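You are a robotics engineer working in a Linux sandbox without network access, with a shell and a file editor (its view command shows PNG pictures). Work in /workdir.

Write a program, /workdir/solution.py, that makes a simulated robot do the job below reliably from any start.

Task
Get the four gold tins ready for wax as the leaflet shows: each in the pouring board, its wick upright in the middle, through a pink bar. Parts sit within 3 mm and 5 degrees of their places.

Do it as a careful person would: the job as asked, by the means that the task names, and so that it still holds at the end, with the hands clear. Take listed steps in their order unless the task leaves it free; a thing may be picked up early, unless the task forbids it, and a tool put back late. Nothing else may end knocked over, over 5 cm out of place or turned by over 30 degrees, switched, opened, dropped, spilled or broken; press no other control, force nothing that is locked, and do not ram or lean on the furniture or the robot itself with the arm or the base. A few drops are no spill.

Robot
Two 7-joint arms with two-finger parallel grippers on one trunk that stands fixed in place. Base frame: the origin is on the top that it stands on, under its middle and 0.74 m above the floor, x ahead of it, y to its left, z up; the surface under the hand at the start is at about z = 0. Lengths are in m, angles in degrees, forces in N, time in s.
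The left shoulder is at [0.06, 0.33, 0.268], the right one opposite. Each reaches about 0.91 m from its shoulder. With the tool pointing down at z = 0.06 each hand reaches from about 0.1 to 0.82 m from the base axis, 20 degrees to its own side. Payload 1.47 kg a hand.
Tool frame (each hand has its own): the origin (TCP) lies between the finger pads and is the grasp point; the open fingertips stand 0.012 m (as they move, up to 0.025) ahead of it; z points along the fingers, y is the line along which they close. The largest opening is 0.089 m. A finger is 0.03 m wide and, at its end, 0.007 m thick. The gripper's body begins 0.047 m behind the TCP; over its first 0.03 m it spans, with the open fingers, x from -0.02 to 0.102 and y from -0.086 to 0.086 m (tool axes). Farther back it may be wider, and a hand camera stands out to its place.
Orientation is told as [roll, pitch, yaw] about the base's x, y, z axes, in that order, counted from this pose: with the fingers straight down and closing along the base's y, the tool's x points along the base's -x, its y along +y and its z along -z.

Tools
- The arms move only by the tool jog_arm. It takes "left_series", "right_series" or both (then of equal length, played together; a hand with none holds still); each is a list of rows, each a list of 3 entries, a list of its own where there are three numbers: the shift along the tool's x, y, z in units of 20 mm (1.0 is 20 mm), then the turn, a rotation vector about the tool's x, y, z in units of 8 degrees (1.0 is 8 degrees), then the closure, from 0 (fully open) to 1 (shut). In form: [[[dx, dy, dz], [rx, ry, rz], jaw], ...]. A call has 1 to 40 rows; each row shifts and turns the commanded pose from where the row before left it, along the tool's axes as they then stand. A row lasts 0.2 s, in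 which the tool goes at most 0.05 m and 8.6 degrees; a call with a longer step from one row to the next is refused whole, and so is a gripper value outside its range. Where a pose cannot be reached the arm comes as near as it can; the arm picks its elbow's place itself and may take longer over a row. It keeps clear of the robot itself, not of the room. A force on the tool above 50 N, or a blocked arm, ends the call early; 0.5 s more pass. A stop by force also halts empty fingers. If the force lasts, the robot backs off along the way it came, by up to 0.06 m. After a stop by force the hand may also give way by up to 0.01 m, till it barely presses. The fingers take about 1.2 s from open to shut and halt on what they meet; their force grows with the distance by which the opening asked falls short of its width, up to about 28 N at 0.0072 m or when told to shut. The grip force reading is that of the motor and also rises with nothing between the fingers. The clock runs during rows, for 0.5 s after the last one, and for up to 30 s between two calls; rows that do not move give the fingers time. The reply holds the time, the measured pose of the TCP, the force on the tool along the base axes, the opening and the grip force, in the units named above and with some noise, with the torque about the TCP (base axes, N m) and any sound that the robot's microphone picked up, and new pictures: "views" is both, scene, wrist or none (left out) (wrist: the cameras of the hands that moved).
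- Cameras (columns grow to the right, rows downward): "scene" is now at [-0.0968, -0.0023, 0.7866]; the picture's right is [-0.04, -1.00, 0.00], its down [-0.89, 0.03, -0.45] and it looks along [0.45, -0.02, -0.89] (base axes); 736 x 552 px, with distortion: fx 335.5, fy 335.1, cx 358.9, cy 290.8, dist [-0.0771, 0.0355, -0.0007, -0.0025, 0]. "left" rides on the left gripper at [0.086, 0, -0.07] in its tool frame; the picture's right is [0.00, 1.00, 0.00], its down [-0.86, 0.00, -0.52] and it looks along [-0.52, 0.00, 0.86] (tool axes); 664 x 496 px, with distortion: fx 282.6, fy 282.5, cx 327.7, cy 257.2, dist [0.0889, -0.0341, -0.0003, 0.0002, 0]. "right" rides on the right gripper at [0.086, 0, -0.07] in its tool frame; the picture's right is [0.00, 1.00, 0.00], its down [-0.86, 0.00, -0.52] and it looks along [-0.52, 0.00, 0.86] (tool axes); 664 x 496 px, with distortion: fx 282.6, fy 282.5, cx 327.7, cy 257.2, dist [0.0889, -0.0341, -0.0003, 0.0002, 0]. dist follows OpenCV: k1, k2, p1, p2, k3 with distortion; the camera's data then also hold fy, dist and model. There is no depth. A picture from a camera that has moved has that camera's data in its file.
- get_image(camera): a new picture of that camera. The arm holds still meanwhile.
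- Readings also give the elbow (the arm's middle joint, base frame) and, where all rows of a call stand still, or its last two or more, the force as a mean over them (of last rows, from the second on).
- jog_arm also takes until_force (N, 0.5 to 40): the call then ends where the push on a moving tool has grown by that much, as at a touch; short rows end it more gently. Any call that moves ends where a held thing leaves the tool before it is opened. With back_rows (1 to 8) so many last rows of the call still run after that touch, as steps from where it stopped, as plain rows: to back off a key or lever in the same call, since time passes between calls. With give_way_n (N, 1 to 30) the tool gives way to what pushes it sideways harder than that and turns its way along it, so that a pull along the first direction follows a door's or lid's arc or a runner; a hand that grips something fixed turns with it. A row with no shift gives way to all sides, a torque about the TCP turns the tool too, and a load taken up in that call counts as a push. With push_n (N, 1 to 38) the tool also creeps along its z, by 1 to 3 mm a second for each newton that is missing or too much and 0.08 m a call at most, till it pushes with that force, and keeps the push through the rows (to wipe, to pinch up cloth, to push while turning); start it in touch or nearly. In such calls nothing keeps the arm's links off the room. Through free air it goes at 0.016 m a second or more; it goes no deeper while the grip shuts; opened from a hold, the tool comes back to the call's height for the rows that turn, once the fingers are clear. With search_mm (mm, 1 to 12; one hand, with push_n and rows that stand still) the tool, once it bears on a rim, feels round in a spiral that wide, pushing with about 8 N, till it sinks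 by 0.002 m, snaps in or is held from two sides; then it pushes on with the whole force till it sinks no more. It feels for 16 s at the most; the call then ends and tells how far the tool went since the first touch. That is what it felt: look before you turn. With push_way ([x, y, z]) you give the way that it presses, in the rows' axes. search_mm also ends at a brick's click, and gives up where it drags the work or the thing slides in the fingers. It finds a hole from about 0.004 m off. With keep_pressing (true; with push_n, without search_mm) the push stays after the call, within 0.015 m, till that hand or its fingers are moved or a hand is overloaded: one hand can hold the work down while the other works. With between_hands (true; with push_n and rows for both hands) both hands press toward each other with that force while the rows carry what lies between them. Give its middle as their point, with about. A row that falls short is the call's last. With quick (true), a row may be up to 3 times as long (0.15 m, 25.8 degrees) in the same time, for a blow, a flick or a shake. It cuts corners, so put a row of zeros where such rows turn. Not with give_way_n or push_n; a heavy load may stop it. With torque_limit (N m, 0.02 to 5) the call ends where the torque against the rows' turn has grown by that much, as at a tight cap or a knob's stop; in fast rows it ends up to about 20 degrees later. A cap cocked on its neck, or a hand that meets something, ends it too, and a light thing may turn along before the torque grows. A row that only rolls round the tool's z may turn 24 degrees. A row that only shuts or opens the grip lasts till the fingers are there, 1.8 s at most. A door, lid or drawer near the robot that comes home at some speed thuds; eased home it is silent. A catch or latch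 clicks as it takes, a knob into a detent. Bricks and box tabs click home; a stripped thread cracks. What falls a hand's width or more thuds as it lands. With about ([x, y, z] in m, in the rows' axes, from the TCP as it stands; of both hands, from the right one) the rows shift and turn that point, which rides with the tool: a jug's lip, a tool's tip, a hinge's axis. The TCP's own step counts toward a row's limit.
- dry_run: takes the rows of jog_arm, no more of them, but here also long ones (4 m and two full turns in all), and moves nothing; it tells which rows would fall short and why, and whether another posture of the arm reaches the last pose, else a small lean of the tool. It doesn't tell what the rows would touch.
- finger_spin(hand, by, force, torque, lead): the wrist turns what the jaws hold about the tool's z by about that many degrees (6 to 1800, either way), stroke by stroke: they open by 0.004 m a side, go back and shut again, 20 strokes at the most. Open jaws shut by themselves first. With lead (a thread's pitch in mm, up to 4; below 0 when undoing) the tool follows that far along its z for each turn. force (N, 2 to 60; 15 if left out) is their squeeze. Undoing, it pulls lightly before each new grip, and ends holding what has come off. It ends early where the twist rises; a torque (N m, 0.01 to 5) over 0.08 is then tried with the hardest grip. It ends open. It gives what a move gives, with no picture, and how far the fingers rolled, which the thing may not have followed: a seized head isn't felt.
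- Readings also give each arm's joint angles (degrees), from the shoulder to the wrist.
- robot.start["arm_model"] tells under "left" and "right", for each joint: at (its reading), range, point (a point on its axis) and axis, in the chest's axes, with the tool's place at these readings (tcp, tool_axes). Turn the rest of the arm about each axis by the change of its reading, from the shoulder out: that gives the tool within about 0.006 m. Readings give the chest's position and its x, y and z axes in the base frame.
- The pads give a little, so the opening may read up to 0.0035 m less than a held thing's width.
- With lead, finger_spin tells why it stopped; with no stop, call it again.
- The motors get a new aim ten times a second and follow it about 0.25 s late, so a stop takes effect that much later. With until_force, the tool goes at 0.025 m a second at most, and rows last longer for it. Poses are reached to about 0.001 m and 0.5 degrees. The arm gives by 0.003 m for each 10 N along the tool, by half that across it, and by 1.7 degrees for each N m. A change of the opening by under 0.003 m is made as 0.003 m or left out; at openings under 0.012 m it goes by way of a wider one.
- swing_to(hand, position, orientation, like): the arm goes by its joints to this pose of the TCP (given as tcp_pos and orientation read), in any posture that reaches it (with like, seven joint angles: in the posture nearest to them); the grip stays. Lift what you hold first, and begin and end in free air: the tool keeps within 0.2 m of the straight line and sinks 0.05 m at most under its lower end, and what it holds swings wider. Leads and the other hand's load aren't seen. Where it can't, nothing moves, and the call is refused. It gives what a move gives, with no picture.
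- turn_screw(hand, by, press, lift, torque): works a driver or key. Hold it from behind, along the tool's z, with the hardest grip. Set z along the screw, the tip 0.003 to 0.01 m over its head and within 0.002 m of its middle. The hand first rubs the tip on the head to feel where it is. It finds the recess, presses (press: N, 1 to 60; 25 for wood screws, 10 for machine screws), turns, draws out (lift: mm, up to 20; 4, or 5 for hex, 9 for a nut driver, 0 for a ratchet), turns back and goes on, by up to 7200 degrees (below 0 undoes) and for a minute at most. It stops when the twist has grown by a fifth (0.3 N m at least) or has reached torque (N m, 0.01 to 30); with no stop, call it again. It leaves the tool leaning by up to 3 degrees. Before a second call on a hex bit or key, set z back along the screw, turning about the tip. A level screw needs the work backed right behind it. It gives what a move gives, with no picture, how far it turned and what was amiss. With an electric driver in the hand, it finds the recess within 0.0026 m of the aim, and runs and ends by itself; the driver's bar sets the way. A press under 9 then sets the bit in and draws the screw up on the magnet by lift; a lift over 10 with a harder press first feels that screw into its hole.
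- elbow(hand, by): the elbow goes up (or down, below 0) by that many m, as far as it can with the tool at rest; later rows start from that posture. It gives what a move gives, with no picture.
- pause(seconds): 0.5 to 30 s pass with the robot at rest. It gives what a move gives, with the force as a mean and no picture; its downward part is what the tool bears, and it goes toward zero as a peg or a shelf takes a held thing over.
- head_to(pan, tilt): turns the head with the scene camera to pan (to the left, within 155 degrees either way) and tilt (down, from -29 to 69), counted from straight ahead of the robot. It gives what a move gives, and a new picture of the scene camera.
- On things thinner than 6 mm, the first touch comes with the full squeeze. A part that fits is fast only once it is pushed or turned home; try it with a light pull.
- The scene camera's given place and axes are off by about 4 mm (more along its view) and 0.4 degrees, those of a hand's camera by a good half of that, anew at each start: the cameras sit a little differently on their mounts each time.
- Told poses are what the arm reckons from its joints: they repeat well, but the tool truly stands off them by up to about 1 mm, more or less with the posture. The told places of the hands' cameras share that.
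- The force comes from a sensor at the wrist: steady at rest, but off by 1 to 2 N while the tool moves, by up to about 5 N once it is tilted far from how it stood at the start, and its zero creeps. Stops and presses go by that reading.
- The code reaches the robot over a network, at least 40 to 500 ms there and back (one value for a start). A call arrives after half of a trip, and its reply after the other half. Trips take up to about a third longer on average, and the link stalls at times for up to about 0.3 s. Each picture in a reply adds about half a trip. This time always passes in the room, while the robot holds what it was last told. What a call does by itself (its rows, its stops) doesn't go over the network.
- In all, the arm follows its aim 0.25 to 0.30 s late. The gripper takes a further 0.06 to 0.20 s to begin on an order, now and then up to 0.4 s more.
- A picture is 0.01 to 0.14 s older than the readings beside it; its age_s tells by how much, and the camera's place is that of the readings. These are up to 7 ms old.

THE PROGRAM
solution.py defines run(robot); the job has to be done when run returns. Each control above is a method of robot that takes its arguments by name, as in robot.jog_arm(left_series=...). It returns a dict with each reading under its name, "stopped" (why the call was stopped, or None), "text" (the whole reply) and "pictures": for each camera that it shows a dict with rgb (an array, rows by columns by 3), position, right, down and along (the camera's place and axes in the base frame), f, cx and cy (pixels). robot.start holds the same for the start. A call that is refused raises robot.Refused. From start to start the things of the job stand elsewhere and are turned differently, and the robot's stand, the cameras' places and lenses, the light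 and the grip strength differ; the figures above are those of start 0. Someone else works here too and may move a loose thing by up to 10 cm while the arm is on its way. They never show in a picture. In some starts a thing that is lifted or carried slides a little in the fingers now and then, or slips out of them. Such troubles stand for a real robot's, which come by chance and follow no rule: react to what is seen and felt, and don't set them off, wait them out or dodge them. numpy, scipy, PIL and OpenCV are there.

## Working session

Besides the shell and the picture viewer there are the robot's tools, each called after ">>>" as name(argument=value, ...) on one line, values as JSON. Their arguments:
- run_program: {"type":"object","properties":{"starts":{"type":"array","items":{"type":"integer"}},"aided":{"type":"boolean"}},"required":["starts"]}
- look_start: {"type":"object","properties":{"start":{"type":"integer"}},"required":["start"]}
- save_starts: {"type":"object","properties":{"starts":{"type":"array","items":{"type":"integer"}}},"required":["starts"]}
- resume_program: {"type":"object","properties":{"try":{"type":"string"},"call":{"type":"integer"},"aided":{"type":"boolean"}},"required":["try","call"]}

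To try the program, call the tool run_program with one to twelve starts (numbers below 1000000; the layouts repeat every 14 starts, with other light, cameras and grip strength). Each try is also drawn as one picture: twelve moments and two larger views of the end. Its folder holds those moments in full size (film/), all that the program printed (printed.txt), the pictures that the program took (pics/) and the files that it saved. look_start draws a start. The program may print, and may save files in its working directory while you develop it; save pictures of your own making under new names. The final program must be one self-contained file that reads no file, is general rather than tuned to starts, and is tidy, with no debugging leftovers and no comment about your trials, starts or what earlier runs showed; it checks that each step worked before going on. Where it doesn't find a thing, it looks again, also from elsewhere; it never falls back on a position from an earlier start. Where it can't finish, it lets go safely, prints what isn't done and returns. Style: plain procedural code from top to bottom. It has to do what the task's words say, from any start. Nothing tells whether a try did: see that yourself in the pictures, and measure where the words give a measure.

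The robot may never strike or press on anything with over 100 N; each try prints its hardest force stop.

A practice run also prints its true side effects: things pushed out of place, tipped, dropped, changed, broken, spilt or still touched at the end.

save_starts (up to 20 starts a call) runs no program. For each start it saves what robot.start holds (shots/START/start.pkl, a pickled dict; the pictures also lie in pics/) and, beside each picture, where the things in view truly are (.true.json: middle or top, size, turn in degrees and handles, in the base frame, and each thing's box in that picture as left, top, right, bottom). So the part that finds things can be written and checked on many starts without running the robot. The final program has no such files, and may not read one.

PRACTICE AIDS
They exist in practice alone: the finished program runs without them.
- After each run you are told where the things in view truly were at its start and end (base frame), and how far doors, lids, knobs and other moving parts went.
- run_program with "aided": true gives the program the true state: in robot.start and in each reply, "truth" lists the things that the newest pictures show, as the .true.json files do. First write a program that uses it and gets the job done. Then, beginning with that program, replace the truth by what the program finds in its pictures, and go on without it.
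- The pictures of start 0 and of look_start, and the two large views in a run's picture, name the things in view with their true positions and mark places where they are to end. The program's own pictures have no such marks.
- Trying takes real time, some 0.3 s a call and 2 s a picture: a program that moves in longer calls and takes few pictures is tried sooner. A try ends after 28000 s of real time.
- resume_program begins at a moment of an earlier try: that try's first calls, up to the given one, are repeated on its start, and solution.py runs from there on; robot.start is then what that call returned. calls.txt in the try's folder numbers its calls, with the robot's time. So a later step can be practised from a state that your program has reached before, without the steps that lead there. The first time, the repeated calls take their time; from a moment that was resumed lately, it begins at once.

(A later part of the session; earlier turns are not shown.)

```bash
cd /workdir/dev; cat p1_motion.py p0_parts.py p3_plan.py
```

```text
from itertools import combinations, permutations

import cv2
import numpy as np
from scipy.ndimage import maximum_filter1d
from scipy.spatial import cKDTree
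from scipy.spatial.distance import cdist
from scipy.spatial.transform import Rotation

# ---------------------------------------------------------------- poses

UP = np.array([0.0, 0.0, 1.0])
DOWN = np.diag([-1.0, 1.0, -1.0])


def frame(position=(0, 0, 0), axes=None):
    pose = np.eye(4)
    pose[:3, 3] = position
    if axes is not None:
        pose[:3, :3] = axes
    return pose


def turn(vector):
    """The rotation matrix of a rotation vector in radians."""
    return cv2.Rodrigues(np.asarray(vector, float))[0]


def turn_of(axes):
    return Rotation.from_matrix(axes).as_rotvec()


def spin(degrees):
    return turn(UP * np.radians(degrees))


def place(pose, points):
    return np.asarray(points, float) @ pose[:3, :3].T + pose[:3, 3]


def shifted(pose, shift):
    return frame(pose[:3, 3] + shift, pose[:3, :3])


def unit(vectors):
    return vectors / np.maximum(np.linalg.norm(vectors, axis=-1, keepdims=True), 1e-12)


def lean_to(axis):
    """The shortest rotation vector that takes the vertical to this axis."""
    side = np.array([-axis[1], axis[0], 0.0])
    size = np.linalg.norm(side)
    return np.arctan2(size, axis[2]) * (side / size if size > 1e-9 else np.array([1.0, 0.0, 0.0]))


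def tilt_of(axis):
    return np.degrees(np.arccos(np.clip(axis[2], -1, 1)))


def heading(vector):
    return np.degrees(np.arctan2(vector[1], vector[0]))


def wrapped(angle, period=360.0):
    return (angle + period / 2) % period - period / 2


def distance(a, b):
    return float(np.linalg.norm(a[:3, 3] - b[:3, 3]))


def angle_between(a, b):
    return float(np.degrees(np.linalg.norm(turn_of(a[:3, :3].T @ b[:3, :3]))))


def ring(radius, z, count):
    angle = np.arange(count) * 2 * np.pi / count
    return np.c_[radius * np.cos(angle), radius * np.sin(angle), np.full(count, z)]


def lattice(xs, ys, zs):
    return np.stack(np.meshgrid(xs, ys, zs, indexing="ij"), -1).reshape(-1, 3)


def mirrored(solids, axis):
    return [solid * np.where(np.arange(3) == axis, side, 1) for side in (1, -1) for solid in solids]


def nudged(pose, pivot, change):
    """The pose shifted by change[:3] (m) and turned about the pivot by change[3:] (degrees)."""
    rotation = turn(np.radians(change[3:]))
    return frame(pivot + change[:3] + rotation @ (pose[:3, 3] - pivot), rotation @ pose[:3, :3])


# ---------------------------------------------------------------- the arms

HANDS = ("left", "right")
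SHOULDER = {"left": np.array([0.06, 0.33, 0.268]), "right": np.array([0.06, -0.33, 0.268])}
OPEN = 0.0888
FLANGE = 0.247
WRIST_OFFSET = 0.076
TRAVEL_Z = 0.15

state = {}


def tool_at(x, y, z, yaw, lean=(0, 0, 0)):
    return frame((x, y, z), turn(lean) @ spin(yaw) @ DOWN)


def measured(hand):
    reply = state["reply"]
    axes = Rotation.from_euler("xyz", reply[hand + "_orientation"], degrees=True).as_matrix()
    return frame(reply[hand + "_tcp_pos"], axes @ DOWN)


def opening(hand):
    return state["reply"][hand + "_gripper_width"]


def tool_angles(hand, pose):
    """The tool's lean, the arm's bearing, and the tool's twist (0 to 360) counted from that bearing."""
    lean = lean_to(-pose[:3, 2])
    yaw = heading(-turn(-lean) @ pose[:3, 0])
    bearing = heading(pose[:3, 3] - FLANGE * pose[:3, 2] - SHOULDER[hand])
    return lean, bearing, (yaw - bearing) % 360


def wrist_reach(hand, pose):
    """How far the wrist joint is from the shoulder."""
    along = pose[:3, 2]
    out = pose[:3, 3] - FLANGE * along - SHOULDER[hand]
    return np.hypot(out @ along, np.linalg.norm(np.cross(out, along)) - WRIST_OFFSET)


def route(hand, start, goal):
    """Poses along a straight line, turning the way that the last joint allows."""
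    lean0, bearing0, twist0 = tool_angles(hand, start)
    lean1, bearing1, twist1 = tool_angles(hand, goal)
    yaw0, yaw1 = bearing0 + twist0, bearing1 + twist1
    angle = abs(yaw1 - yaw0) + np.degrees(np.linalg.norm(lean1 - lean0))
    count = int(max(1, np.ceil(distance(start, goal) / 0.035), np.ceil(angle / 8.0)))
    poses = []
    for s in np.arange(1, count + 1) / count:
        position = start[:3, 3] + s * (goal[:3, 3] - start[:3, 3])
        poses.append(tool_at(*position, yaw0 + s * (yaw1 - yaw0), lean0 + s * (lean1 - lean0)))
    return poses


def line(start, goal, step=0.03):
    """Poses along a straight line with the shortest turn."""
    rotation = turn_of(goal[:3, :3] @ start[:3, :3].T)
    count = int(max(1, np.ceil(distance(start, goal) / step), np.ceil(np.degrees(np.linalg.norm(rotation)) / 8.0)))
    return [frame(start[:3, 3] + s * (goal[:3, 3] - start[:3, 3]), turn(s * rotation) @ start[:3, :3])
            for s in np.arange(1, count + 1) / count]


def rows_for(hand, poses):
    rows, before = [], state["aim"][hand]
    for pose in poses:
        step = np.linalg.inv(before) @ pose
        rows.append([(step[:3, 3] / 0.02).tolist(), (np.degrees(turn_of(step[:3, :3])) / 8).tolist(), state["jaw"][hand]])
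        before = pose
    return rows


def follow(hand, poses, **options):
    """Run the tool through these poses. Returns why it stopped short, or None."""
    for first in range(0, len(poses), 40):
        part = poses[first:first + 40]
        state["reply"] = state["robot"].jog_arm(**{hand + "_series": rows_for(hand, part)}, **options)
        now, stopped = measured(hand), state["reply"]["stopped"]
        if stopped or distance(now, part[-1]) > 0.004 or angle_between(now, part[-1]) > 2:
            state["aim"][hand] = now
            return stopped or "fell short"
        state["aim"][hand] = shifted(part[-1], 0.25 * (now[:3, 3] - part[-1][:3, 3]))
    return None


def slide(hand, goal, step=0.03, **options):
    return follow(hand, line(state["aim"][hand], goal, step), **options)


def set_jaw(hand, width):
    state["jaw"][hand] = float(np.clip(1 - width / OPEN, 0, 1))
    follow(hand, [state["aim"][hand]])


def reachable(hand, *legs):
    """Whether the arm can run through these lists of poses, one after the other, from where it is."""
    kept = [pose for leg in legs for pose in leg[::-1][::int(np.ceil(len(leg) / (40 // len(legs))))][::-1]]
    try:
        reply = state["robot"].dry_run(**{hand + "_series": rows_for(hand, kept)})
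    except state["robot"].Refused:
        return False
    return "fall short" not in reply["text"]


# ---------------------------------------------------------------- the things, each in its own frame (origin under its middle)

KINDS = ("tin", "wick", "bar")
HEIGHT = {"tin": 0.042, "wick": 0.073, "bar": 0.0155}
TIN_RADIUS, TAB_RADIUS, TAB_THICKNESS, STEM_RADIUS = 0.028, 0.010, 0.001, 0.0015
BAR_HALF, BAR_SIDE, BOSS_RADIUS, FOOT_HEIGHT = 0.036, 0.007, 0.0085, 0.0055
POCKETS = np.array([[0.048, 0.048], [-0.048, 0.048], [0.048, -0.048], [-0.048, -0.048]])
SEATED_Z = {"tin": 0.012, "wick": 0.016, "bar": 0.0485}
SLABS = {"board": (0.095, 0.095, 0.022), "tin mat": (0.095, 0.090, 0.006), "wick mat": (0.115, 0.095, 0.006)}
LEAFLET_HALF, LEAFLET_HEIGHT, LEAFLET_SLOPE = 0.21, 0.265, 0.51

STEM = np.vstack([ring(STEM_RADIUS, z, 8) for z in (0.016, HEIGHT["wick"])])
STEM_END = np.vstack([ring(STEM_RADIUS, z, 8) for z in (0.052, HEIGHT["wick"])])
TAB = np.vstack([ring(TAB_RADIUS, z, 24) for z in (0, TAB_THICKNESS)])
MOUTH = ring(0.0259, 0.0417, 36)
POCKET_RIMS = [ring(0.029, SLABS["board"][2], 36) + [x, y, 0] for x, y in POCKETS]
BOARD_EDGE = np.vstack([lattice([0.095], np.linspace(-0.095, 0.087, 24), [SLABS["board"][2]]) @ spin(yaw) for yaw in (0, 90, 180, 270)])
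SHEET = np.array([[LEAFLET_SLOPE * z, y, z] for y in np.linspace(-1, 1, 5) * LEAFLET_HALF for z in (0.002, LEAFLET_HEIGHT)])
SOLIDS = {
    "tin": [np.vstack([ring(0.0255, 0, 36), ring(0.0275, 0.002, 36), ring(TIN_RADIUS, HEIGHT["tin"], 36)])],
    "wick": [np.vstack([STEM, ring(0.002, 0, 8)]), TAB],
    "bar": [lattice([-BAR_HALF, 0, BAR_HALF], [-BAR_SIDE, BAR_SIDE], [FOOT_HEIGHT, 0.0153]),
            np.vstack([ring(0.0088, z, 20) for z in (FOOT_HEIGHT, 0.0153)]),
            *mirrored([np.vstack([lattice([0.0313, BAR_HALF], [-BAR_SIDE, BAR_SIDE], [0]),
                                  lattice([0.0278, BAR_HALF], [-BAR_SIDE, BAR_SIDE], [0.0064])])], 0)],
    **{name: [lattice(np.linspace(-x, x, 5), np.linspace(-y, y, 5), [0, z])] for name, (x, y, z) in SLABS.items()},
}
CLOUD = {
    "tin": np.vstack([ring(TIN_RADIUS, z, count) for z, count in ((0.002, 24), (0.015, 24), (0.029, 24), (0.042, 48))]),
    "wick": np.vstack([ring(TAB_RADIUS, 0.0005, 12), lattice([0], [0], np.linspace(0.005, HEIGHT["wick"], 14))]),
    "bar": lattice(np.linspace(-BAR_HALF, BAR_HALF, 11), [-BAR_SIDE, BAR_SIDE], [0, HEIGHT["bar"]]),
}
FINGERS = mirrored([lattice([-0.0146, 0.0146], [0.0446, 0.0466], [-0.025, 0.0111]),
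                    lattice([-0.0147, 0.0147], [0.0464, 0.0524], [-0.0055, 0.0113]),
                    lattice([-0.0147, 0.0147], [0.0464, 0.0533], [-0.025, -0.0055])], 1)
FINGER_LINKS = mirrored([lattice([-0.02, 0.016], [0.0484, 0.08], [-0.05, -0.022])], 1)


def middle_of(kind, pose):
    return place(pose, UP * HEIGHT[kind] / 2)


def resting(kind, axes, spot):
    """The pose of a part, turned like this, that rests with its middle over this spot of a level surface."""
    lowest = (np.vstack(SOLIDS[kind]) @ axes[2]).min()
    return frame(spot - np.r_[axes[:2, 2] * HEIGHT[kind] / 2, lowest], axes)


def ground(points, margin=0.0):
    """The height of the table, mat or board under these points."""
    height = np.zeros(points.shape[:-1])
    for name, pose in state["slabs"].items():
        local = np.abs((points[..., :2] - pose[:2, 3]) @ pose[:2, :2])
        height = np.maximum(height, SLABS[name][2] * (local < np.add(SLABS[name][:2], margin)).all(-1))
    return height


def fingertip(width):
    """How far the fingertips stand ahead of the TCP at this opening."""
    return 0.012 + np.sqrt(0.055 ** 2 - (0.0355 - (OPEN - width) / 2) ** 2) - 0.042


def hand_boxes(narrow, wide):
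    """Boxes (tool frame, one side of y) round the hand as it opens from narrow to wide."""
    tip = fingertip(narrow)
    return np.array([
        [[-0.015, narrow / 2, tip - 0.050], [0.015, wide / 2 + 0.009, tip]],
        [[-0.020, narrow / 2, -0.080], [0.020, wide / 2 + 0.028, tip - 0.042]],
        [[-0.020, narrow / 2, -0.090], [0.020, 0.060 + 0.3 * wide, tip - 0.056]],
        [[-0.022, 0.0, -0.090], [0.022, 0.052, -0.047]],
        [[-0.040, 0.0, -0.160], [0.040, 0.052, -0.085]],
        [[-0.048, 0.0, -0.300], [0.048, 0.048, -0.160]],
        [[0.069, 0.0, -0.090], [0.103, 0.014, -0.052]],
        [[0.030, 0.0, -0.140], [0.090, 0.006, -0.075]]])


def room_gap(points):
    """How far these points are in front of the leaflet, the shelves beside it and the wall behind."""
    local = place(np.linalg.inv(state["leaflet"]), points)
    sheet = (LEAFLET_SLOPE * local[..., 2] - local[..., 0]) * 0.89
    sheet = np.maximum(sheet, np.maximum(np.abs(local[..., 1]) - LEAFLET_HALF, local[..., 2] - LEAFLET_HEIGHT) - 0.005)
    back = state["leaflet"][0, 3]
    shelves = np.maximum(back + 0.055 - points[..., 0], points[..., 2] - 0.12)
    return np.minimum(np.minimum(sheet, shelves), back + 0.17 - points[..., 0])


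def body_gap(points):
    """About how far these points are from the arms' bases and the head's post."""
    gap = np.hypot(points[..., 0] - 0.03, points[..., 1]) - 0.06
    radius = np.interp(points[..., 2], [0.12, 0.22], [0.065, 0.105])
    for shoulder in SHOULDER.values():
        gap = np.minimum(gap, np.linalg.norm(points[..., :2] - shoulder[:2], axis=-1) - radius)
    return gap


# ---------------------------------------------------------------- planning grips and ways

HOVER, OVER = 0.05, 0.058
LEANS = (0, 10, -10, 20, -20, 30, -30, 38, -38, 45, -45, 52, -52, 60, -60)


def hand_shape(narrow, wide, spacing=0.05):
    """The boxes round the hand, points on its fingers, and points on all the rest of it."""
    boxes = hand_boxes(narrow, wide)
    fills = [lattice(*(np.linspace(low, high, int((high - low) / spacing) + 2) for low, high in box.T)) for box in boxes]
    return boxes, np.vstack(mirrored(fills[:1], 1)), np.vstack(mirrored(fills[1:], 1))


def obstacles(spot, but=None, reach=0.25):
    """Points on the board's edge and on the known things round this spot."""
    cloud = np.vstack([place(state["slabs"]["board"], BOARD_EDGE)]
                      + [place(thing["pose"], CLOUD[thing["kind"]]) for thing in state["things"] if thing is not but])
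    return cloud[np.linalg.norm(cloud[:, :2] - spot[:2], axis=1) < reach]


def cloud_gap(pose, boxes, cloud):
    """The least distance, up to 0.05, between the hand at this pose and a cloud of points."""
    local = (cloud - pose[:3, 3]) @ pose[:3, :3]
    local[:, 1] = np.abs(local[:, 1])
    local = local[(local[:, 1] < 0.11) & (local[:, 2] < 0.06)]
    outside = np.maximum(np.maximum(boxes[:, None, 0] - local, local - boxes[:, None, 1]), 0)
    return float(np.sqrt((outside ** 2).sum(-1).min(initial=0.05 ** 2)))


def pose_cost(hand, pose, shape, cloud):
    """How awkward this tool pose is; infinite where the arm can't take it or the hand would touch something."""
    tilt = tilt_of(-pose[:3, 2])
    if tilt > 62:
        return np.inf
    reach, twist = wrist_reach(hand, pose), tool_angles(hand, pose)[2]
    if not (0.145 < reach < 0.67 and 18 < twist < 342):
        return np.inf
    fingers, body = place(pose, shape[1]), place(pose, shape[2])
    points = np.vstack([fingers, body])
    room, own, low = room_gap(points).min(), body_gap(points).min(), (body[:, 2] - ground(body, 0.012)).min()
    if room < 0.008 or own < 0 or low < 0.004 or (fingers[:, 2] - ground(fingers, 0.002)).min() < 0.0009:
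        return np.inf
    gap = cloud_gap(pose, shape[0], cloud)
    if gap < 0.001:
        return np.inf
    return (2 * np.hypot(1, tilt / 10) - 2 + 12 * max(0, 1 - gap / 0.008) ** 2 + max(0, 1 - gap / 0.03)
            + 4 * max(0, 1 - room / 0.04) ** 2 + 8 * max(0, 1 - own / 0.04) ** 2 + 2 * max(0, 1 - low / 0.02)
            + (max(0, 0.185 - reach, reach - 0.62) / 0.018) ** 2 + (max(0, abs(twist - 180) - 125) / 25) ** 2)


def bar_pinches(pose):
    """A bar is pinched by its ends or across its boss; off the table or at a slant, also by one of its arms."""
    middle, body = UP * HEIGHT["bar"] / 2, np.linspace(FOOT_HEIGHT, HEIGHT["bar"], 10)
    end = lattice([0], np.linspace(-BAR_SIDE, BAR_SIDE, 5), np.linspace(0.001, HEIGHT["bar"] - 0.001, 5))
    found = [(axis, 2 * BAR_HALF, wide, middle, 0.004, aside, end, cost + 500 * abs(aside))
             for axis in ring(1, 0, 4)[::2] for aside in (0, 0.011, -0.011) for wide, cost in ((OPEN, 0), (0.080, 4))]
    found += [(axis, 2 * BOSS_RADIUS, 0.032, middle, 0.0, 0, lattice([0], [0], body), 2) for axis in ring(1, 0, 4)[1::2]]
    for x in (-0.040, -0.026, 0.026, 0.040) * int(abs(pose[2, 0]) > 0.17 or pose[2, 2] < 0.9 or pose[2, 3] > 0.015):
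        arm = middle + lattice(np.sign(x) * np.linspace(0.024, BAR_HALF, 5), *[np.linspace(-0.005, 0.005, 3)] * 2)
        found += [(axis, 2 * BAR_SIDE, 0.022, middle + [x, 0, 0], 0.004, 0, arm, 9) for axis in (*ring(1, 0, 4)[1::2], UP, -UP)]
    return found


def pinches(kind, pose):
    """Ways to pinch a part: closing axis, width, opening, aim point, reach past and beside it, where the pads bear, cost."""
    if kind == "bar":
        return bar_pinches(pose)
    standing = abs(pose[2, 2]) > 0.5
    axes = ring(1, 0, 24) if abs(pose[2, 2]) > 0.94 else unit(np.cross([UP, -UP], pose[2, :3]))
    if kind == "tin":
        width, openings, past, span = 2 * TIN_RADIUS, (0.078, 0.066), 0.014, 0.009
        heights = [0.021 if not standing else 0.033 if pose[2, 2] > 0 else 0.009]
    else:
        width, openings, past, span = 2 * STEM_RADIUS, (0.022, 0.013) + (0.008,) * (not standing), 0.011, 0.008
        heights = [0.062] if standing else [0.019, 0.030, 0.041, 0.052, 0.063]
    found = [(axis, width, wide, UP * z, past, 0, lattice([0], [0], z + np.linspace(-span, span, 12)), 3 * rank)
             for axis in axes for z in heights for rank, wide in enumerate(openings)]
    if kind == "wick" and not standing:
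        found += [(axis, TAB_THICKNESS, 0.010, UP * 0, -0.004, aside, ring(0.009, 0, 24), 4 + 300 * abs(aside))
                  for axis in (UP, -UP) for aside in (0, 0.008, -0.008)]
    return found


def sunk_by(tool, width, wide):
    """How far the tool has to rise for its fingertips to stay just clear of the ground."""
    corners = place(tool, lattice([-0.015, 0.015], np.array([-wide - 0.018, -width, width, wide + 0.018]) / 2, [fingertip(width)]))
    return max(0, (ground(corners, 0.002) + 0.0014 - corners[:, 2]).max())


def grips(kind, pose, leans):
    """Tool poses round a part that lies at this pose. Near the ground, leaning fingers take it with their low corner."""
    found = []
    for axis, width, wide, point, past, beside, bearing, cost in pinches(kind, pose):
        closing, tip = pose[:3, :3] @ axis, fingertip(width)
        for lean in leans * int(abs(closing[2]) < 0.5):
            along = turn(closing * np.radians(lean)) @ unit(closing * closing[2] - UP)
            across = np.cross(closing, along)
            middle = frame(place(pose, point) + along * (past - tip) + across * beside, np.c_[across, closing, along])
            for aside in (0.011, 0.0) if lean and not beside and sunk_by(middle, width, wide) > 0.002 else (0.0,):
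                tool = shifted(middle, np.r_[aside * across[2] * unit(across[:2]), 0])
                tool[2, 3] += sunk_by(tool, width, wide)
                pads = place(np.linalg.inv(tool) @ pose, bearing)
                share = np.mean((np.abs(pads[:, 0]) < 0.015) & (pads[:, 2] < tip))
                if share >= 0.28:
                    found.append({"tool": tool, "width": width, "wide": wide, "axis": axis, "lean": lean,
                                  "cost": cost + 4 * (1 - share), "held": np.linalg.inv(tool) @ pose})
    return found


def usable_grips(hand, kind, pose, cloud, leans=LEANS):
    """The grips that this hand can take, the best first."""
    found, shapes = grips(kind, pose, leans), {}
    for grip in found:
        size = grip["width"], grip["wide"]
        shapes[size] = shapes.get(size) or hand_shape(*size)
        grip["cost"] += pose_cost(hand, grip["tool"], shapes[size], cloud)
    return sorted((grip for grip in found if np.isfinite(grip["cost"])), key=lambda grip: grip["cost"])


def seat(kind, station):
    """Where a part belongs: a tin in the middle of its pocket, a wick or a bar in the middle of that pocket's tin."""
    pose = state["slabs"]["board"] @ frame([*POCKETS[station], SEATED_Z[kind]], spin(90))
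    tin = seated_at("tin", station)
    if kind != "tin" and tin is not None:
        pose[:2, 3] = place(tin["pose"], UP * HEIGHT["tin"])[:2]
    return pose


def seated_at(kind, station):
    return next((thing for thing in state["things"] if thing["kind"] == kind and thing["station"] == station), None)


def seat_goals(kind, station):
    return [seat(kind, station) @ frame(axes=spin(yaw)) for yaw in range(0, 360, 180 if kind == "bar" else 15)]


def free_spot(hand, part):
    """A level place with room round it, near this part, to stand it on."""
    side = np.sign(SHOULDER[hand][1])
    spots = lattice(np.arange(0.24, 0.37, 0.02), side * np.arange(-0.05, 0.56, 0.02), [0.0])
    under = ground(spots[:, None] + np.vstack([ring(0.05, 0, 12), ring(0.0, 0, 1)]))
    spots[:, 2] = under[:, -1]
    room = np.minimum(cdist(spots[:, :2], obstacles(spots[0], part, np.inf)[:, :2]).min(1), room_gap(spots))
    cost = (np.linalg.norm(spots - part["pose"][:3, 3], axis=1) + 6 * np.maximum(0, 0.13 - room) + 2 * np.abs(spots[:, 0] - 0.31)
            + (np.ptp(under, axis=1) > 0) + (spots[:, 2] > 0.01) + 0.1 * (spots[:, 2] == 0)
            + sum(0.15 * (np.linalg.norm(spots - tool[:3, 3], axis=1) < 0.05) for tool in state["tried"]))
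    return spots[cost.argmin()]


def rest_goals(hand, kind, grip, spot, cloud):
    """Poses in which to set a part down for a better grip, each with a cost: upright, else on its side, else upside down.

    Let go with a slight lean, it settles by itself."""
    back = -grip["held"][2, :3]
    side = np.cross(grip["axis"], UP) if abs(grip["axis"][2]) < 0.5 else np.eye(3)[1] if kind == "bar" else back
    ups = [up for up in (UP, side, -side, -UP) if up @ back > 0.25 and abs(up @ grip["axis"]) < 0.5
           and (abs(up[0]) < 0.5 if kind == "bar" else up[2] > -0.5)]
    goals = []
    for up, lean in [(up, lean) for up in ups[:2] for lean in (0, 15)]:
        upset = turn(-lean_to(turn(unit(np.cross(up, back)) * np.radians(lean)) @ up))
        for yaw in range(0, 360, 20):
            axes = spin(yaw - heading(upset[:, 2]) * (up[2] < 0.5)) @ upset
            goal, lying = resting(kind, axes, spot), abs(up[2]) < 0.5
            if lying and yaw not in state["regrips"]:
                after = usable_grips(hand, kind, resting(kind, spin(yaw + 90) @ turn([np.pi / 2, 0, 0]), spot), cloud, (45, -45))
                state["regrips"][yaw] = min((other["cost"] for other in after if other["held"][2, 2] < -0.6), default=np.inf)
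            fall = sunk_by(goal @ np.linalg.inv(grip["held"]), grip["width"], release_opening(grip))
            cost = 40 * (1 - up[2]) + lean / 3 + fall / 0.001 + (state["regrips"][yaw] if lying else 0)
            goals += [(shifted(goal, UP * fall), cost)] * int(fall < 0.012)
    return goals


def release_opening(grip):
    return min(OPEN, grip["width"] + 0.011)


def best_goal(hand, grip, goals, cloud):
    """Of these goals and their costs, the one to which the part, held like this, is brought with the least trouble."""
    shape, back = hand_shape(grip["width"], release_opening(grip)), np.linalg.inv(grip["held"])
    twist = tool_angles(hand, grip["tool"])[2]
    costs = [extra + pose_cost(hand, goal @ back, shape, cloud) + abs(tool_angles(hand, goal @ back)[2] - twist) / 200
             for goal, extra in goals]
    return (min(costs), goals[int(np.argmin(costs))][0]) if goals else (np.inf, None)


def plans(hand, part, station):
    """Grips on this part with where each brings it, the best first: to its seat, or with no station to a free spot."""
    kind, pose = part["kind"], part["pose"]
    picks = usable_grips(hand, kind, pose, obstacles(pose[:3, 3], part))
    for grip in picks:
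        repeats = sum(distance(grip["tool"], tool) < 0.012 and angle_between(grip["tool"], tool) < 25 for tool in state["tried"])
        grip["cost"] += angle_between(grip["tool"], state["aim"][hand]) / 120 + 8 * repeats
    picks.sort(key=lambda grip: grip["cost"])
    picks = [grip for lean in LEANS for grip in [grip for grip in picks if grip["lean"] == lean][:3]]
    spot = free_spot(hand, part) if station is None else seat(kind, station)[:3, 3]
    cloud, state["regrips"] = obstacles(spot, part), {}
    for grip in picks:
        goals = rest_goals(hand, kind, grip, spot, cloud) if station is None else [(goal, 0) for goal in seat_goals(kind, station)]
        cost, goal = best_goal(hand, grip, goals, cloud)
        grip.update({"cost": grip["cost"] + cost, "put cost": cost, "goal": goal, "station": station, "hand": hand, "kind": kind})
    return sorted((grip for grip in picks if np.isfinite(grip["cost"])), key=lambda grip: grip["cost"])


def way(hand, start, goal, grip=None, but=None):
    """Poses from start to goal: up, across and down, over what stands between and off the leaflet and the robot."""
    width = OPEN if grip is None else grip["width"]
    points = np.vstack(hand_shape(width, width, 0.025)[1:])
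    if grip is not None:
        points = np.vstack([points, place(grip["held"], CLOUD[grip["kind"]])])
    across = [start] + route(hand, start, goal)
    heights = []
    for index, pose in enumerate(across):
        pose = across[index] = shifted(pose, UP * max(0, TRAVEL_Z - pose[2, 3]) * (grip is None))
        for _ in range(50 if 0 < index < len(across) - 1 else 0):
            if room_gap(place(pose, points)).min() < 0.02:
                pose[0, 3] -= 0.004
            elif wrist_reach(hand, pose) < 0.17 or body_gap(place(pose, points)).min() < 0.02:
                pose[:2, 3] += 0.004 * unit(pose[:2, 3] - SHOULDER[hand][:2])
            else:
                break
        placed, cloud = place(pose, points), obstacles(pose[:3, 3], but)
        tops = np.where(cdist(placed[:, :2], cloud[:, :2]) < 0.02, cloud[:, 2], 0).max(1, initial=0)
        needed = pose[2, 3] + (np.maximum(tops, ground(placed, 0.02)) + 0.018 - placed[:, 2]).max()
        heights.append(max(needed, pose[2, 3]) if grip is None or index in (0, len(across) - 1) else needed)
    heights = maximum_filter1d(heights, 3)
    heights = np.minimum(np.maximum.accumulate(heights), np.maximum.accumulate(heights[::-1])[::-1])
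    poses = [start]
    for pose in [shifted(pose, UP * (height - pose[2, 3])) for pose, height in zip(across, heights)] + [goal]:
        if not np.allclose(poses[-1], pose, atol=1e-4):
            poses += line(poses[-1], pose, 0.04 if grip is None else 0.02)
    return poses[1:] or [goal]


def travel(hand, goal, grip=None):
    return follow(hand, way(hand, state["aim"][hand], goal, grip))


def view_poses(hand, spot, yaw, reach, slant):
    """Tool poses, the best first, from which the camera sees this spot from so far off and at about this yaw and slant."""
    shape, cloud, found = hand_shape(OPEN, OPEN), obstacles(spot), []
    for turned in (0, 20, -20, 40, -40, 65, -65, 90, -90):
        for more in (0, -8, 10, 20):
            angle = np.radians(slant + more)
            tool = tool_at(0, 0, 0, yaw + turned, spin(yaw + turned) @ [0, -max(0, angle - np.radians(28)), 0])
            camera = spot + reach * spin(yaw + turned) @ [-np.sin(angle), 0, np.cos(angle)]
            tool[:3, 3] = camera - place(tool, CAMERA_MOUNT[:3, 3])
            tool[2, 3] = max(tool[2, 3], 0.13)
            found.append((pose_cost(hand, tool, shape, cloud) + abs(turned) / 15 + abs(more) / 4, tool))
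    return [tool for cost, tool in sorted(found, key=lambda pair: pair[0]) if np.isfinite(cost)]
```

```bash
cd /workdir/dev; cat p4_task.py
```

```text
# ---------------------------------------------------------------- looking round

PARK = {"left": tool_at(0.25, 0.70, 0.30, 150), "right": tool_at(0.25, -0.70, 0.30, 60)}
SIDES = {"left": (90, 200, 280), "right": (270, 160, 80)}
PARTS = 12
MATS = {"left": "tin mat", "right": "wick mat"}


def park(hand):
    """Take a hand out of the way, and bring its arm back to its first posture there if the wrist has turned over."""
    if travel(hand, PARK[hand]) or wrist_over(hand):
        angles = Rotation.from_matrix(PARK[hand][:3, :3] @ DOWN).as_euler("xyz", degrees=True)
        state["reply"] = state["robot"].swing_to(hand=hand, position=PARK[hand][:3, 3].tolist(), orientation=angles.tolist(),
                                                 like=state["posture"][hand])
        state["aim"][hand] = measured(hand)


def wrist_over(hand):
    return abs(state["reply"][hand + "_joint angles"][4]) > 105


def use(hand):
    """Work with this hand from now on, with the other one out of the way."""
    state["hand"] = hand
    for other in HANDS:
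        if wrist_over(other) or (other != hand and distance(state["aim"][other], PARK[other]) > 0.03):
            park(other)


def watch(spot, yaw, reach=0.23, slant=18, grip=None):
    """A picture of this spot by the working hand's camera, or None where it can't get to see it."""
    hand = state["hand"]
    for tool in view_poses(hand, spot, yaw, reach, slant)[:8]:
        poses = way(hand, state["aim"][hand], tool, grip)
        if reachable(hand, poses):
            state["jaw"][hand] *= grip is not None
            follow(hand, poses)
            if grip is None and opening(hand) < OPEN - 0.001:
                set_jaw(hand, OPEN)
            return look(hand)
    return None


def hand_yaw():
    return sum(tool_angles(state["hand"], state["aim"][state["hand"]])[1:])


def move_board(pose):
    """Take the board to be at this pose, with all that is seated in it."""
    change = pose @ np.linalg.inv(state["slabs"]["board"])
    for thing in state["things"]:
        if thing["station"] is not None:
            thing["pose"] = change @ thing["pose"]
    state["slabs"]["board"] = pose


def track_board(view):
    """Correct the board's pose by its edges, its pockets and its tins. False if it isn't about where it was."""
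    board = state["slabs"]["board"]
    tins = [seated_at("tin", station) for station in range(4)]
    rims = [rim if tin is None else place(np.linalg.inv(board) @ tin["pose"], MOUTH) for rim, tin in zip(POCKET_RIMS, tins)]
    level = frame(board[:3, 3] * [1, 1, 0], spin(heading(board[:3, 0])))
    found = fit([masked(view, bodies_of(state["things"], ["bar"]), 1)], [("dark", rims), ("warm", SOLIDS["board"])],
                level, level[:3, 3], [0.005, 0.005, 0.001, 0.2, 0.2, 2], COARSE)
    good = found["matches"][0] > 0.45 and found["strain"] < 4
    if good:
        move_board(found["pose"])
    return good


def find_board(grip=None):
    """Look for the board from high up, round where it was. False if it isn't found."""
    for yaw in SIDES[state["hand"]]:
        before = state["slabs"]["board"]
        view = watch(before[:3, 3], yaw, 0.36, 15, grip)
        pose = None if view is None else find_slab(view, "board")
        if pose is not None:
            move_board(pose @ frame(axes=spin(90 * round((heading(before[:3, 0]) - heading(pose[:3, 0])) / 90))))
            if track_board(view):
                return True
            move_board(before)
    return False


def things_of(kind):
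    return [thing for thing in state["things"] if thing["kind"] == kind]


def forget(part):
    state["things"] = [thing for thing in state["things"] if thing is not part]
    state["lost at"] = part["pose"][:3, 3]


def refit(views, part, **options):
    others = bodies_of(state["things"], [part["kind"]], part)
    return fit_part([masked(view, others, 2) for view in views], part["kind"], part["pose"], **options)


def take_stock(views, spot):
    """Strike the loose things off the list that have gone from round this spot, and add those that are new."""
    for thing in list(state["things"]):
        if thing["station"] is None and np.linalg.norm(thing["pose"][:3, 3] - spot) < 0.15:
            found = refit(views, thing)
            if found["seen"] > 0.7 and found["match"] < 0.3:
                forget(thing)
    for kind in ("tin", "bar", "wick"):
        tries = [(find_level, chosen) for chosen in [views] + list(combinations(views, 2)) * (len(views) > 2)] + [(find_slanted, views)] * 2
        for find, chosen in [(find_wicks, views)] if kind == "wick" else tries:
            missing = 4 - len(things_of(kind))
            for part in find(chosen, kind, state["things"])[:missing] if missing else []:
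                stations = [station for station in ready_stations(kind) if in_place(kind, part["pose"], station)]
                state["things"].append({"kind": kind, "pose": part["pose"], "station": next(iter(stations), None)})


def look_over(spot, reach):
    """Look at a spot from three sides and take stock of what is there."""
    use("left" if spot[1] > 0.1 else "right" if spot[1] < -0.2 else state["hand"])
    hand = state["hand"]
    views = [view for view in (watch(spot, yaw, reach, 22) for yaw in SIDES[hand]) if view is not None]
    for view in views:
        mat = None if MATS[hand] in state["slabs"] else find_slab(view, MATS[hand], np.sign(SHOULDER[hand][1]))
        if mat is not None:
            state["slabs"][MATS[hand]] = mat
    if len(views) > 1:
        take_stock(views, spot)


def search(near):
    """Look for the parts that are missing: round this spot first, then all over the table."""
    areas = lattice([0.22, 0.38], np.arange(-0.5, 0.51, 0.2), [0.0])
    for spot in [near * [1, 1, 0]] + sorted(areas, key=lambda area: np.linalg.norm(area - near)):
        if len(state["things"]) < PARTS:
            look_over(spot, 0.27)


def survey():
    """Find the leaflet, the board and the parts. False if there is no board to work on."""
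    for hand in HANDS:
        start = state["aim"][hand]
        back = frame([min(start[0, 3], 0.32), start[1, 3], 0.30], start[:3, :3])
        follow(hand, line(start, back) + route(hand, back, PARK[hand]))
        state["posture"][hand] = list(state["reply"][hand + "_joint angles"])
    view = look("scene")
    for pan, tilt in ((0, 55), (-15, 62), (15, 62), (0, 68)):
        state["leaflet"] = find_leaflet(view)
        board = None if state["leaflet"] is None else find_slab(view, "board")
        if board is not None:
            break
        view = view_of("scene", state["robot"].head_to(pan=pan, tilt=tilt)["pictures"]["scene"])
    else:
        return False
    state["slabs"]["board"] = board
    for hand in HANDS[::-1]:
        use(hand)
        for yaw in SIDES[hand]:
            view = watch(state["slabs"]["board"][:3, 3], yaw)
            if view is not None and calibrate(hand, view):
                break
        if (view is None or not track_board(view)) and not find_board():
            return False
        if distance(state["slabs"]["board"], board) < 0.018:
            state["leaflet"] = shifted(state["leaflet"], (state["slabs"]["board"] - board)[:3, 3] * [1, 1, 0])
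            board = state["slabs"]["board"]
        look_over(np.array([0.31, SHOULDER[hand][1], 0.0]), 0.32)
    return True


# ---------------------------------------------------------------- checking

def in_place(kind, pose, station):
    off = np.linalg.inv(seat(kind, station)) @ pose
    aside = np.linalg.norm(place(off, UP * HEIGHT[kind] * (kind == "tin"))[:2])
    twist = abs(wrapped(heading(off[:3, 0]), 180)) * (kind == "bar")
    return aside < 0.0025 and abs(off[2, 3]) < 0.003 and tilt_of(off[:3, 2]) < 4 and twist < 3.5


def threaded(view, station):
    """Whether the end of a wick stands up out of the bar at this station."""
    pose = seat("wick", station)
    return fit([view], [("streak", [STEM_END])], pose, pose[:3, 3], [0.001, 0.001, 0.001, 0, 0, 0], (3, 2, 2))["match"] > 0.5


def seems_right(views, part, station):
    """A new fit of a part that should be at this station, and whether it is there as it should be."""
    found = refit(views, part, play=[0.005, 0.005, 0.003, 2.5, 2.5, 6])
    found["bare"] = part["kind"] == "bar" and not any(threaded(view, station) for view in views)
    return found, found["good"] and in_place(part["kind"], found["pose"], station) and not found["bare"]


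def inspect(part, station):
    """Look whether a part is in its seat, from a second side if it doesn't seem so. What isn't seen is struck off."""
    views, yaw = [], hand_yaw()
    part["station"], found = None, {"good": False, "bare": False}
    for turned in (0, 90 if (yaw - tool_angles(state["hand"], state["aim"][state["hand"]])[1]) < 180 else -90):
        view = watch(seat(part["kind"], station)[:3, 3], yaw + turned, *((0.18, 26) if part["kind"] == "bar" else (0.21, 18)))
        if view is not None and (track_board(view) or find_board()):
            views.append(view)
            found, right = seems_right(views, part, station)
            if right:
                part["station"] = station
                break
    if found["bare"] and seated_at("wick", station) is not None:
        forget(seated_at("wick", station))
    if found["good"]:
        part["pose"] = found["pose"]
    else:
        forget(part)


def review():
    """Look once more at the topmost part at each station, and closely at what doesn't seem right."""
    view = watch(state["slabs"]["board"][:3, 3] + UP * 0.03, hand_yaw(), 0.24, 15)
    if view is None or not track_board(view):
        find_board()
    for station in range(4):
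        for part in [part for part in (seated_at(kind, station) for kind in KINDS) if part is not None][-1:]:
            if view is None or not seems_right([view], part, station)[1]:
                inspect(part, station)


# ---------------------------------------------------------------- taking and putting

CLOSE_PLAY = [0.008, 0.008, 0.002, 2, 2, 12]
SLACK = {"tin": 0.007, "wick": 0.007, "bar": 0.004}


def holding(grip):
    return abs(opening(grip["hand"]) - grip["width"]) < min(0.0045, 0.7 * grip["width"])


def put_pose(grip):
    return grip["goal"] @ np.linalg.inv(grip["held"])


def over_pose(grip):
    return shifted(put_pose(grip), UP * (0.02 if grip["station"] is None else OVER))


def workable(hand, part, station, limit=np.inf):
    """The best plan for this part that the arm can carry out, or None."""
    for grip in [grip for grip in plans(hand, part, station) if grip["put cost"] < limit][:6]:
        use(hand)
        hover, over = shifted(grip["tool"], UP * HOVER), over_pose(grip)
        if reachable(hand, way(hand, state["aim"][hand], hover) + [grip["tool"]],
                     way(hand, grip["tool"], over, grip, part) + [put_pose(grip)]):
            return grip
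    return None


def take(part, grip):
    """Go to a part, look at it again and pinch it. Returns the grip that holds it, or None."""
    hand = grip["hand"]
    for _ in range(4):
        state["jaw"][hand] = 1 - grip["wide"] / OPEN
        hover = shifted(grip["tool"], UP * HOVER)
        if travel(hand, hover):
            return None
        found = refit([look(hand)], part, play=CLOSE_PLAY)
        if not found["good"]:
            forget(part)
            return None
        part["pose"] = found["pose"]
        grip = workable(hand, part, grip["station"])
        if grip is None:
            return None
        if distance(hover, shifted(grip["tool"], UP * HOVER)) < 0.015 and angle_between(hover, grip["tool"]) < 20:
            break
    else:
        return None
    state["jaw"][hand] = 1 - grip["wide"] / OPEN
    hover = shifted(grip["tool"], UP * HOVER)
    slide(hand, hover)
    slide(hand, grip["tool"], 0.005, until_force=5)
    found = refit([unmasked(look(hand))], part, reaches=FINE, play=CLOSE_PLAY)
    stayed = np.linalg.norm(middle_of(part["kind"], found["pose"]) - middle_of(part["kind"], part["pose"])) < 0.004
    if found["good"] and stayed and distance(measured(hand), grip["tool"]) < 0.004:
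        grip["held"] = np.linalg.inv(state["aim"][hand]) @ part["pose"]
        set_jaw(hand, max(0, grip["width"] - 0.008))
        if holding(grip):
            forget(part)
            return grip
        set_jaw(hand, grip["wide"])
    slide(hand, hover)
    return None


def check_hold(view, grip):
    """See how the part sits in the fingers now. Returns the view with the part hidden."""
    tool, kind = view["tool"], grip["kind"]
    pose = tool @ grip["held"]
    found = fit([unmasked(view)], shapes_of(kind, pose, [view]), pose, place(tool, UP * (fingertip(grip["width"]) - 0.011)),
                [0.002, 0.0007, 0.003, 1, 4, 3], COARSE, tool[:3, :3])
    if found["match"] > 0.4:
        pose, grip["held"] = found["pose"], np.linalg.inv(tool) @ found["pose"]
    return masked(view, [(pose, SOLIDS[kind])], 3)


def aim_again(grip):
    """Look at the part in the hand and at the board, and correct the goal. False if the board is gone."""
    view = check_hold(look(grip["hand"]), grip)
    if grip["station"] is None:
        return True
    if not (track_board(view) or find_board(grip)):
        return False
    goals = [(goal, angle_between(goal, grip["goal"]) / 10) for goal in seat_goals(grip["kind"], grip["station"])]
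    grip["goal"] = best_goal(grip["hand"], grip, goals, obstacles(goals[0][0][:3, 3]))[1]
    return True


def bring(grip):
    """Carry the part over its goal and lower it till it rests there. False if it didn't get there."""
    hand, misses = grip["hand"], 0
    for _ in range(7):
        stopped = travel(hand, over_pose(grip), grip)
        if not holding(grip) or "left the tool" in (stopped or "") or not aim_again(grip):
            return False
        if distance(state["aim"][hand], over_pose(grip)) > 0.008 or angle_between(state["aim"][hand], over_pose(grip)) > 8:
            continue
        slide(hand, over_pose(grip))
        stopped = slide(hand, shifted(put_pose(grip), -UP * 0.003), 0.005, until_force=3)
        misses += 1
        if not holding(grip) or "left the tool" in (stopped or ""):
            return False
        if measured(hand)[2, 3] - put_pose(grip)[2, 3] < SLACK[grip["kind"]] or misses == 3:
            return True
        slide(hand, over_pose(grip))
    return False


def let_go(grip, arrived):
    """Open the fingers, with the part set down first if it still hangs in them, and rise clear of it."""
    hand = grip["hand"]
    if not arrived:
        state["reply"] = state["robot"].pause(seconds=1.0)
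    if not arrived and holding(grip):
        lowest = place(state["aim"][hand] @ grip["held"], CLOUD[grip["kind"]])[:, 2].min()
        slide(hand, shifted(state["aim"][hand], -UP * (lowest + 0.003)), 0.005, until_force=3)
    set_jaw(hand, release_opening(grip))
    slide(hand, shifted(state["aim"][hand], UP * OVER))


def move_part(part, grip):
    """Take a part to its goal and see whether it stays there."""
    tool, grip = grip["tool"], take(part, grip)
    if grip is None or grip["station"] is None:
        state["tried"].append(tool)
    if grip is None:
        return
    state["grip"] = grip
    arrived = bring(grip)
    state["lost at"] = (measured(grip["hand"]) @ grip["held"])[:3, 3]
    let_go(grip, arrived)
    state["grip"] = None
    if arrived:
        part["pose"] = grip["goal"]
        state["things"].append(part)
        if grip["station"] is not None:
            inspect(part, grip["station"])


# ---------------------------------------------------------------- the job

def empty_stations(kind):
    return [station for station in range(4) if seated_at(kind, station) is None]


def ready_stations(kind):
    """The stations that lack only this part to go on."""
    below = KINDS[:KINDS.index(kind)]
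    return [station for station in empty_stations(kind) if all(seated_at(other, station) for other in below)]


def on_board(part):
    return ground(place(part["pose"], CLOUD[part["kind"]])).max() > SEATED_Z["tin"]


def open_stations(part):
    """The empty seats for this part that no loose thing lies in the way of, those beyond the others first."""
    loose = [thing for thing in state["things"] if thing["station"] is None and thing is not part]
    cloud = np.vstack([np.zeros((0, 3))] + [place(thing["pose"], CLOUD[thing["kind"]]) for thing in loose])
    spots = {station: seat(part["kind"], station)[:3, 3] for station in empty_stations(part["kind"])}
    away = {station: np.linalg.norm((spot - part["pose"][:3, 3]) * [0.3, 1, 0]) for station, spot in spots.items()}
    free = [station for station, spot in spots.items() if not (np.linalg.norm((cloud - spot)[:, :2], axis=1) < 0.03).any()]
    return sorted(free, key=lambda station: away[station] if on_board(part) else -away[station] - 0.5 * spots[station][0])


def next_move(kind):
    """A part to move and a plan for it: what lies loose on the board comes first, then the nearest part of this kind."""
    board = state["slabs"]["board"]
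    parts = [thing for thing in state["things"] if thing["station"] is None and (thing["kind"] == kind or on_board(thing))]
    parts.sort(key=lambda part: -1 - middle_of(part["kind"], part["pose"])[2] if on_board(part) else distance(part["pose"], board))
    for part in parts:
        y = part["pose"][1, 3]
        hands = ("left", "right") if y > 0.1 or (y > -0.2 and part["kind"] == "tin") else ("right", "left")
        stations = open_stations(part) if part["kind"] == kind else []
        for hand in hands:
            for station, limit in [(station, 14) for station in stations] + [(None, np.inf)]:
                grip = workable(hand, part, station, limit)
                if grip is not None:
                    return part, grip
    return None


def work():
    """Put in the tins, then the wicks, then the bars. The board is looked over after each step and each mishap."""
    reviewed, counted, setbacks = KINDS[0], PARTS, 0
    for _ in range(90):
        kind = next((kind for kind in KINDS if empty_stations(kind)), None)
        if len(state["things"]) < counted:
            near = state["lost at"]
            review()
            search(near)
            counted = len(state["things"])
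        elif kind != reviewed:
            review()
            reviewed = kind
        elif kind is None or setbacks > 2:
            return
        else:
            move = next_move(kind)
            if move is not None:
                move_part(*move)
                continue
            for thing in [thing for thing in things_of(kind) if thing["station"] is None]:
                forget(thing)
            counted, setbacks = PARTS, setbacks + 1


def run(robot):
    state.update(robot=robot, reply=robot.start, slabs={}, things=[], leaflet=None, grip=None, hand="right", posture={}, tried=[],
                 jaw={hand: 0.0 for hand in HANDS}, mount={hand: CAMERA_MOUNT for hand in HANDS})
    state["aim"] = {hand: measured(hand) for hand in HANDS}
    state["lost at"] = np.array([0.31, -0.33, 0.0])
    try:
        if survey():
            work()
        else:
            print("The leaflet or the pouring board was not found.")
    except robot.Refused as refusal:
        print("The robot refused a move:", refusal)
        if state["grip"] is not None:
            let_go(state["grip"], False)
    if state["leaflet"] is not None:
        use(None)
    for kind in KINDS:
        if empty_stations(kind):
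            print(f"Not done: {len(empty_stations(kind))} of the 4 {kind}s are not in place.")
```

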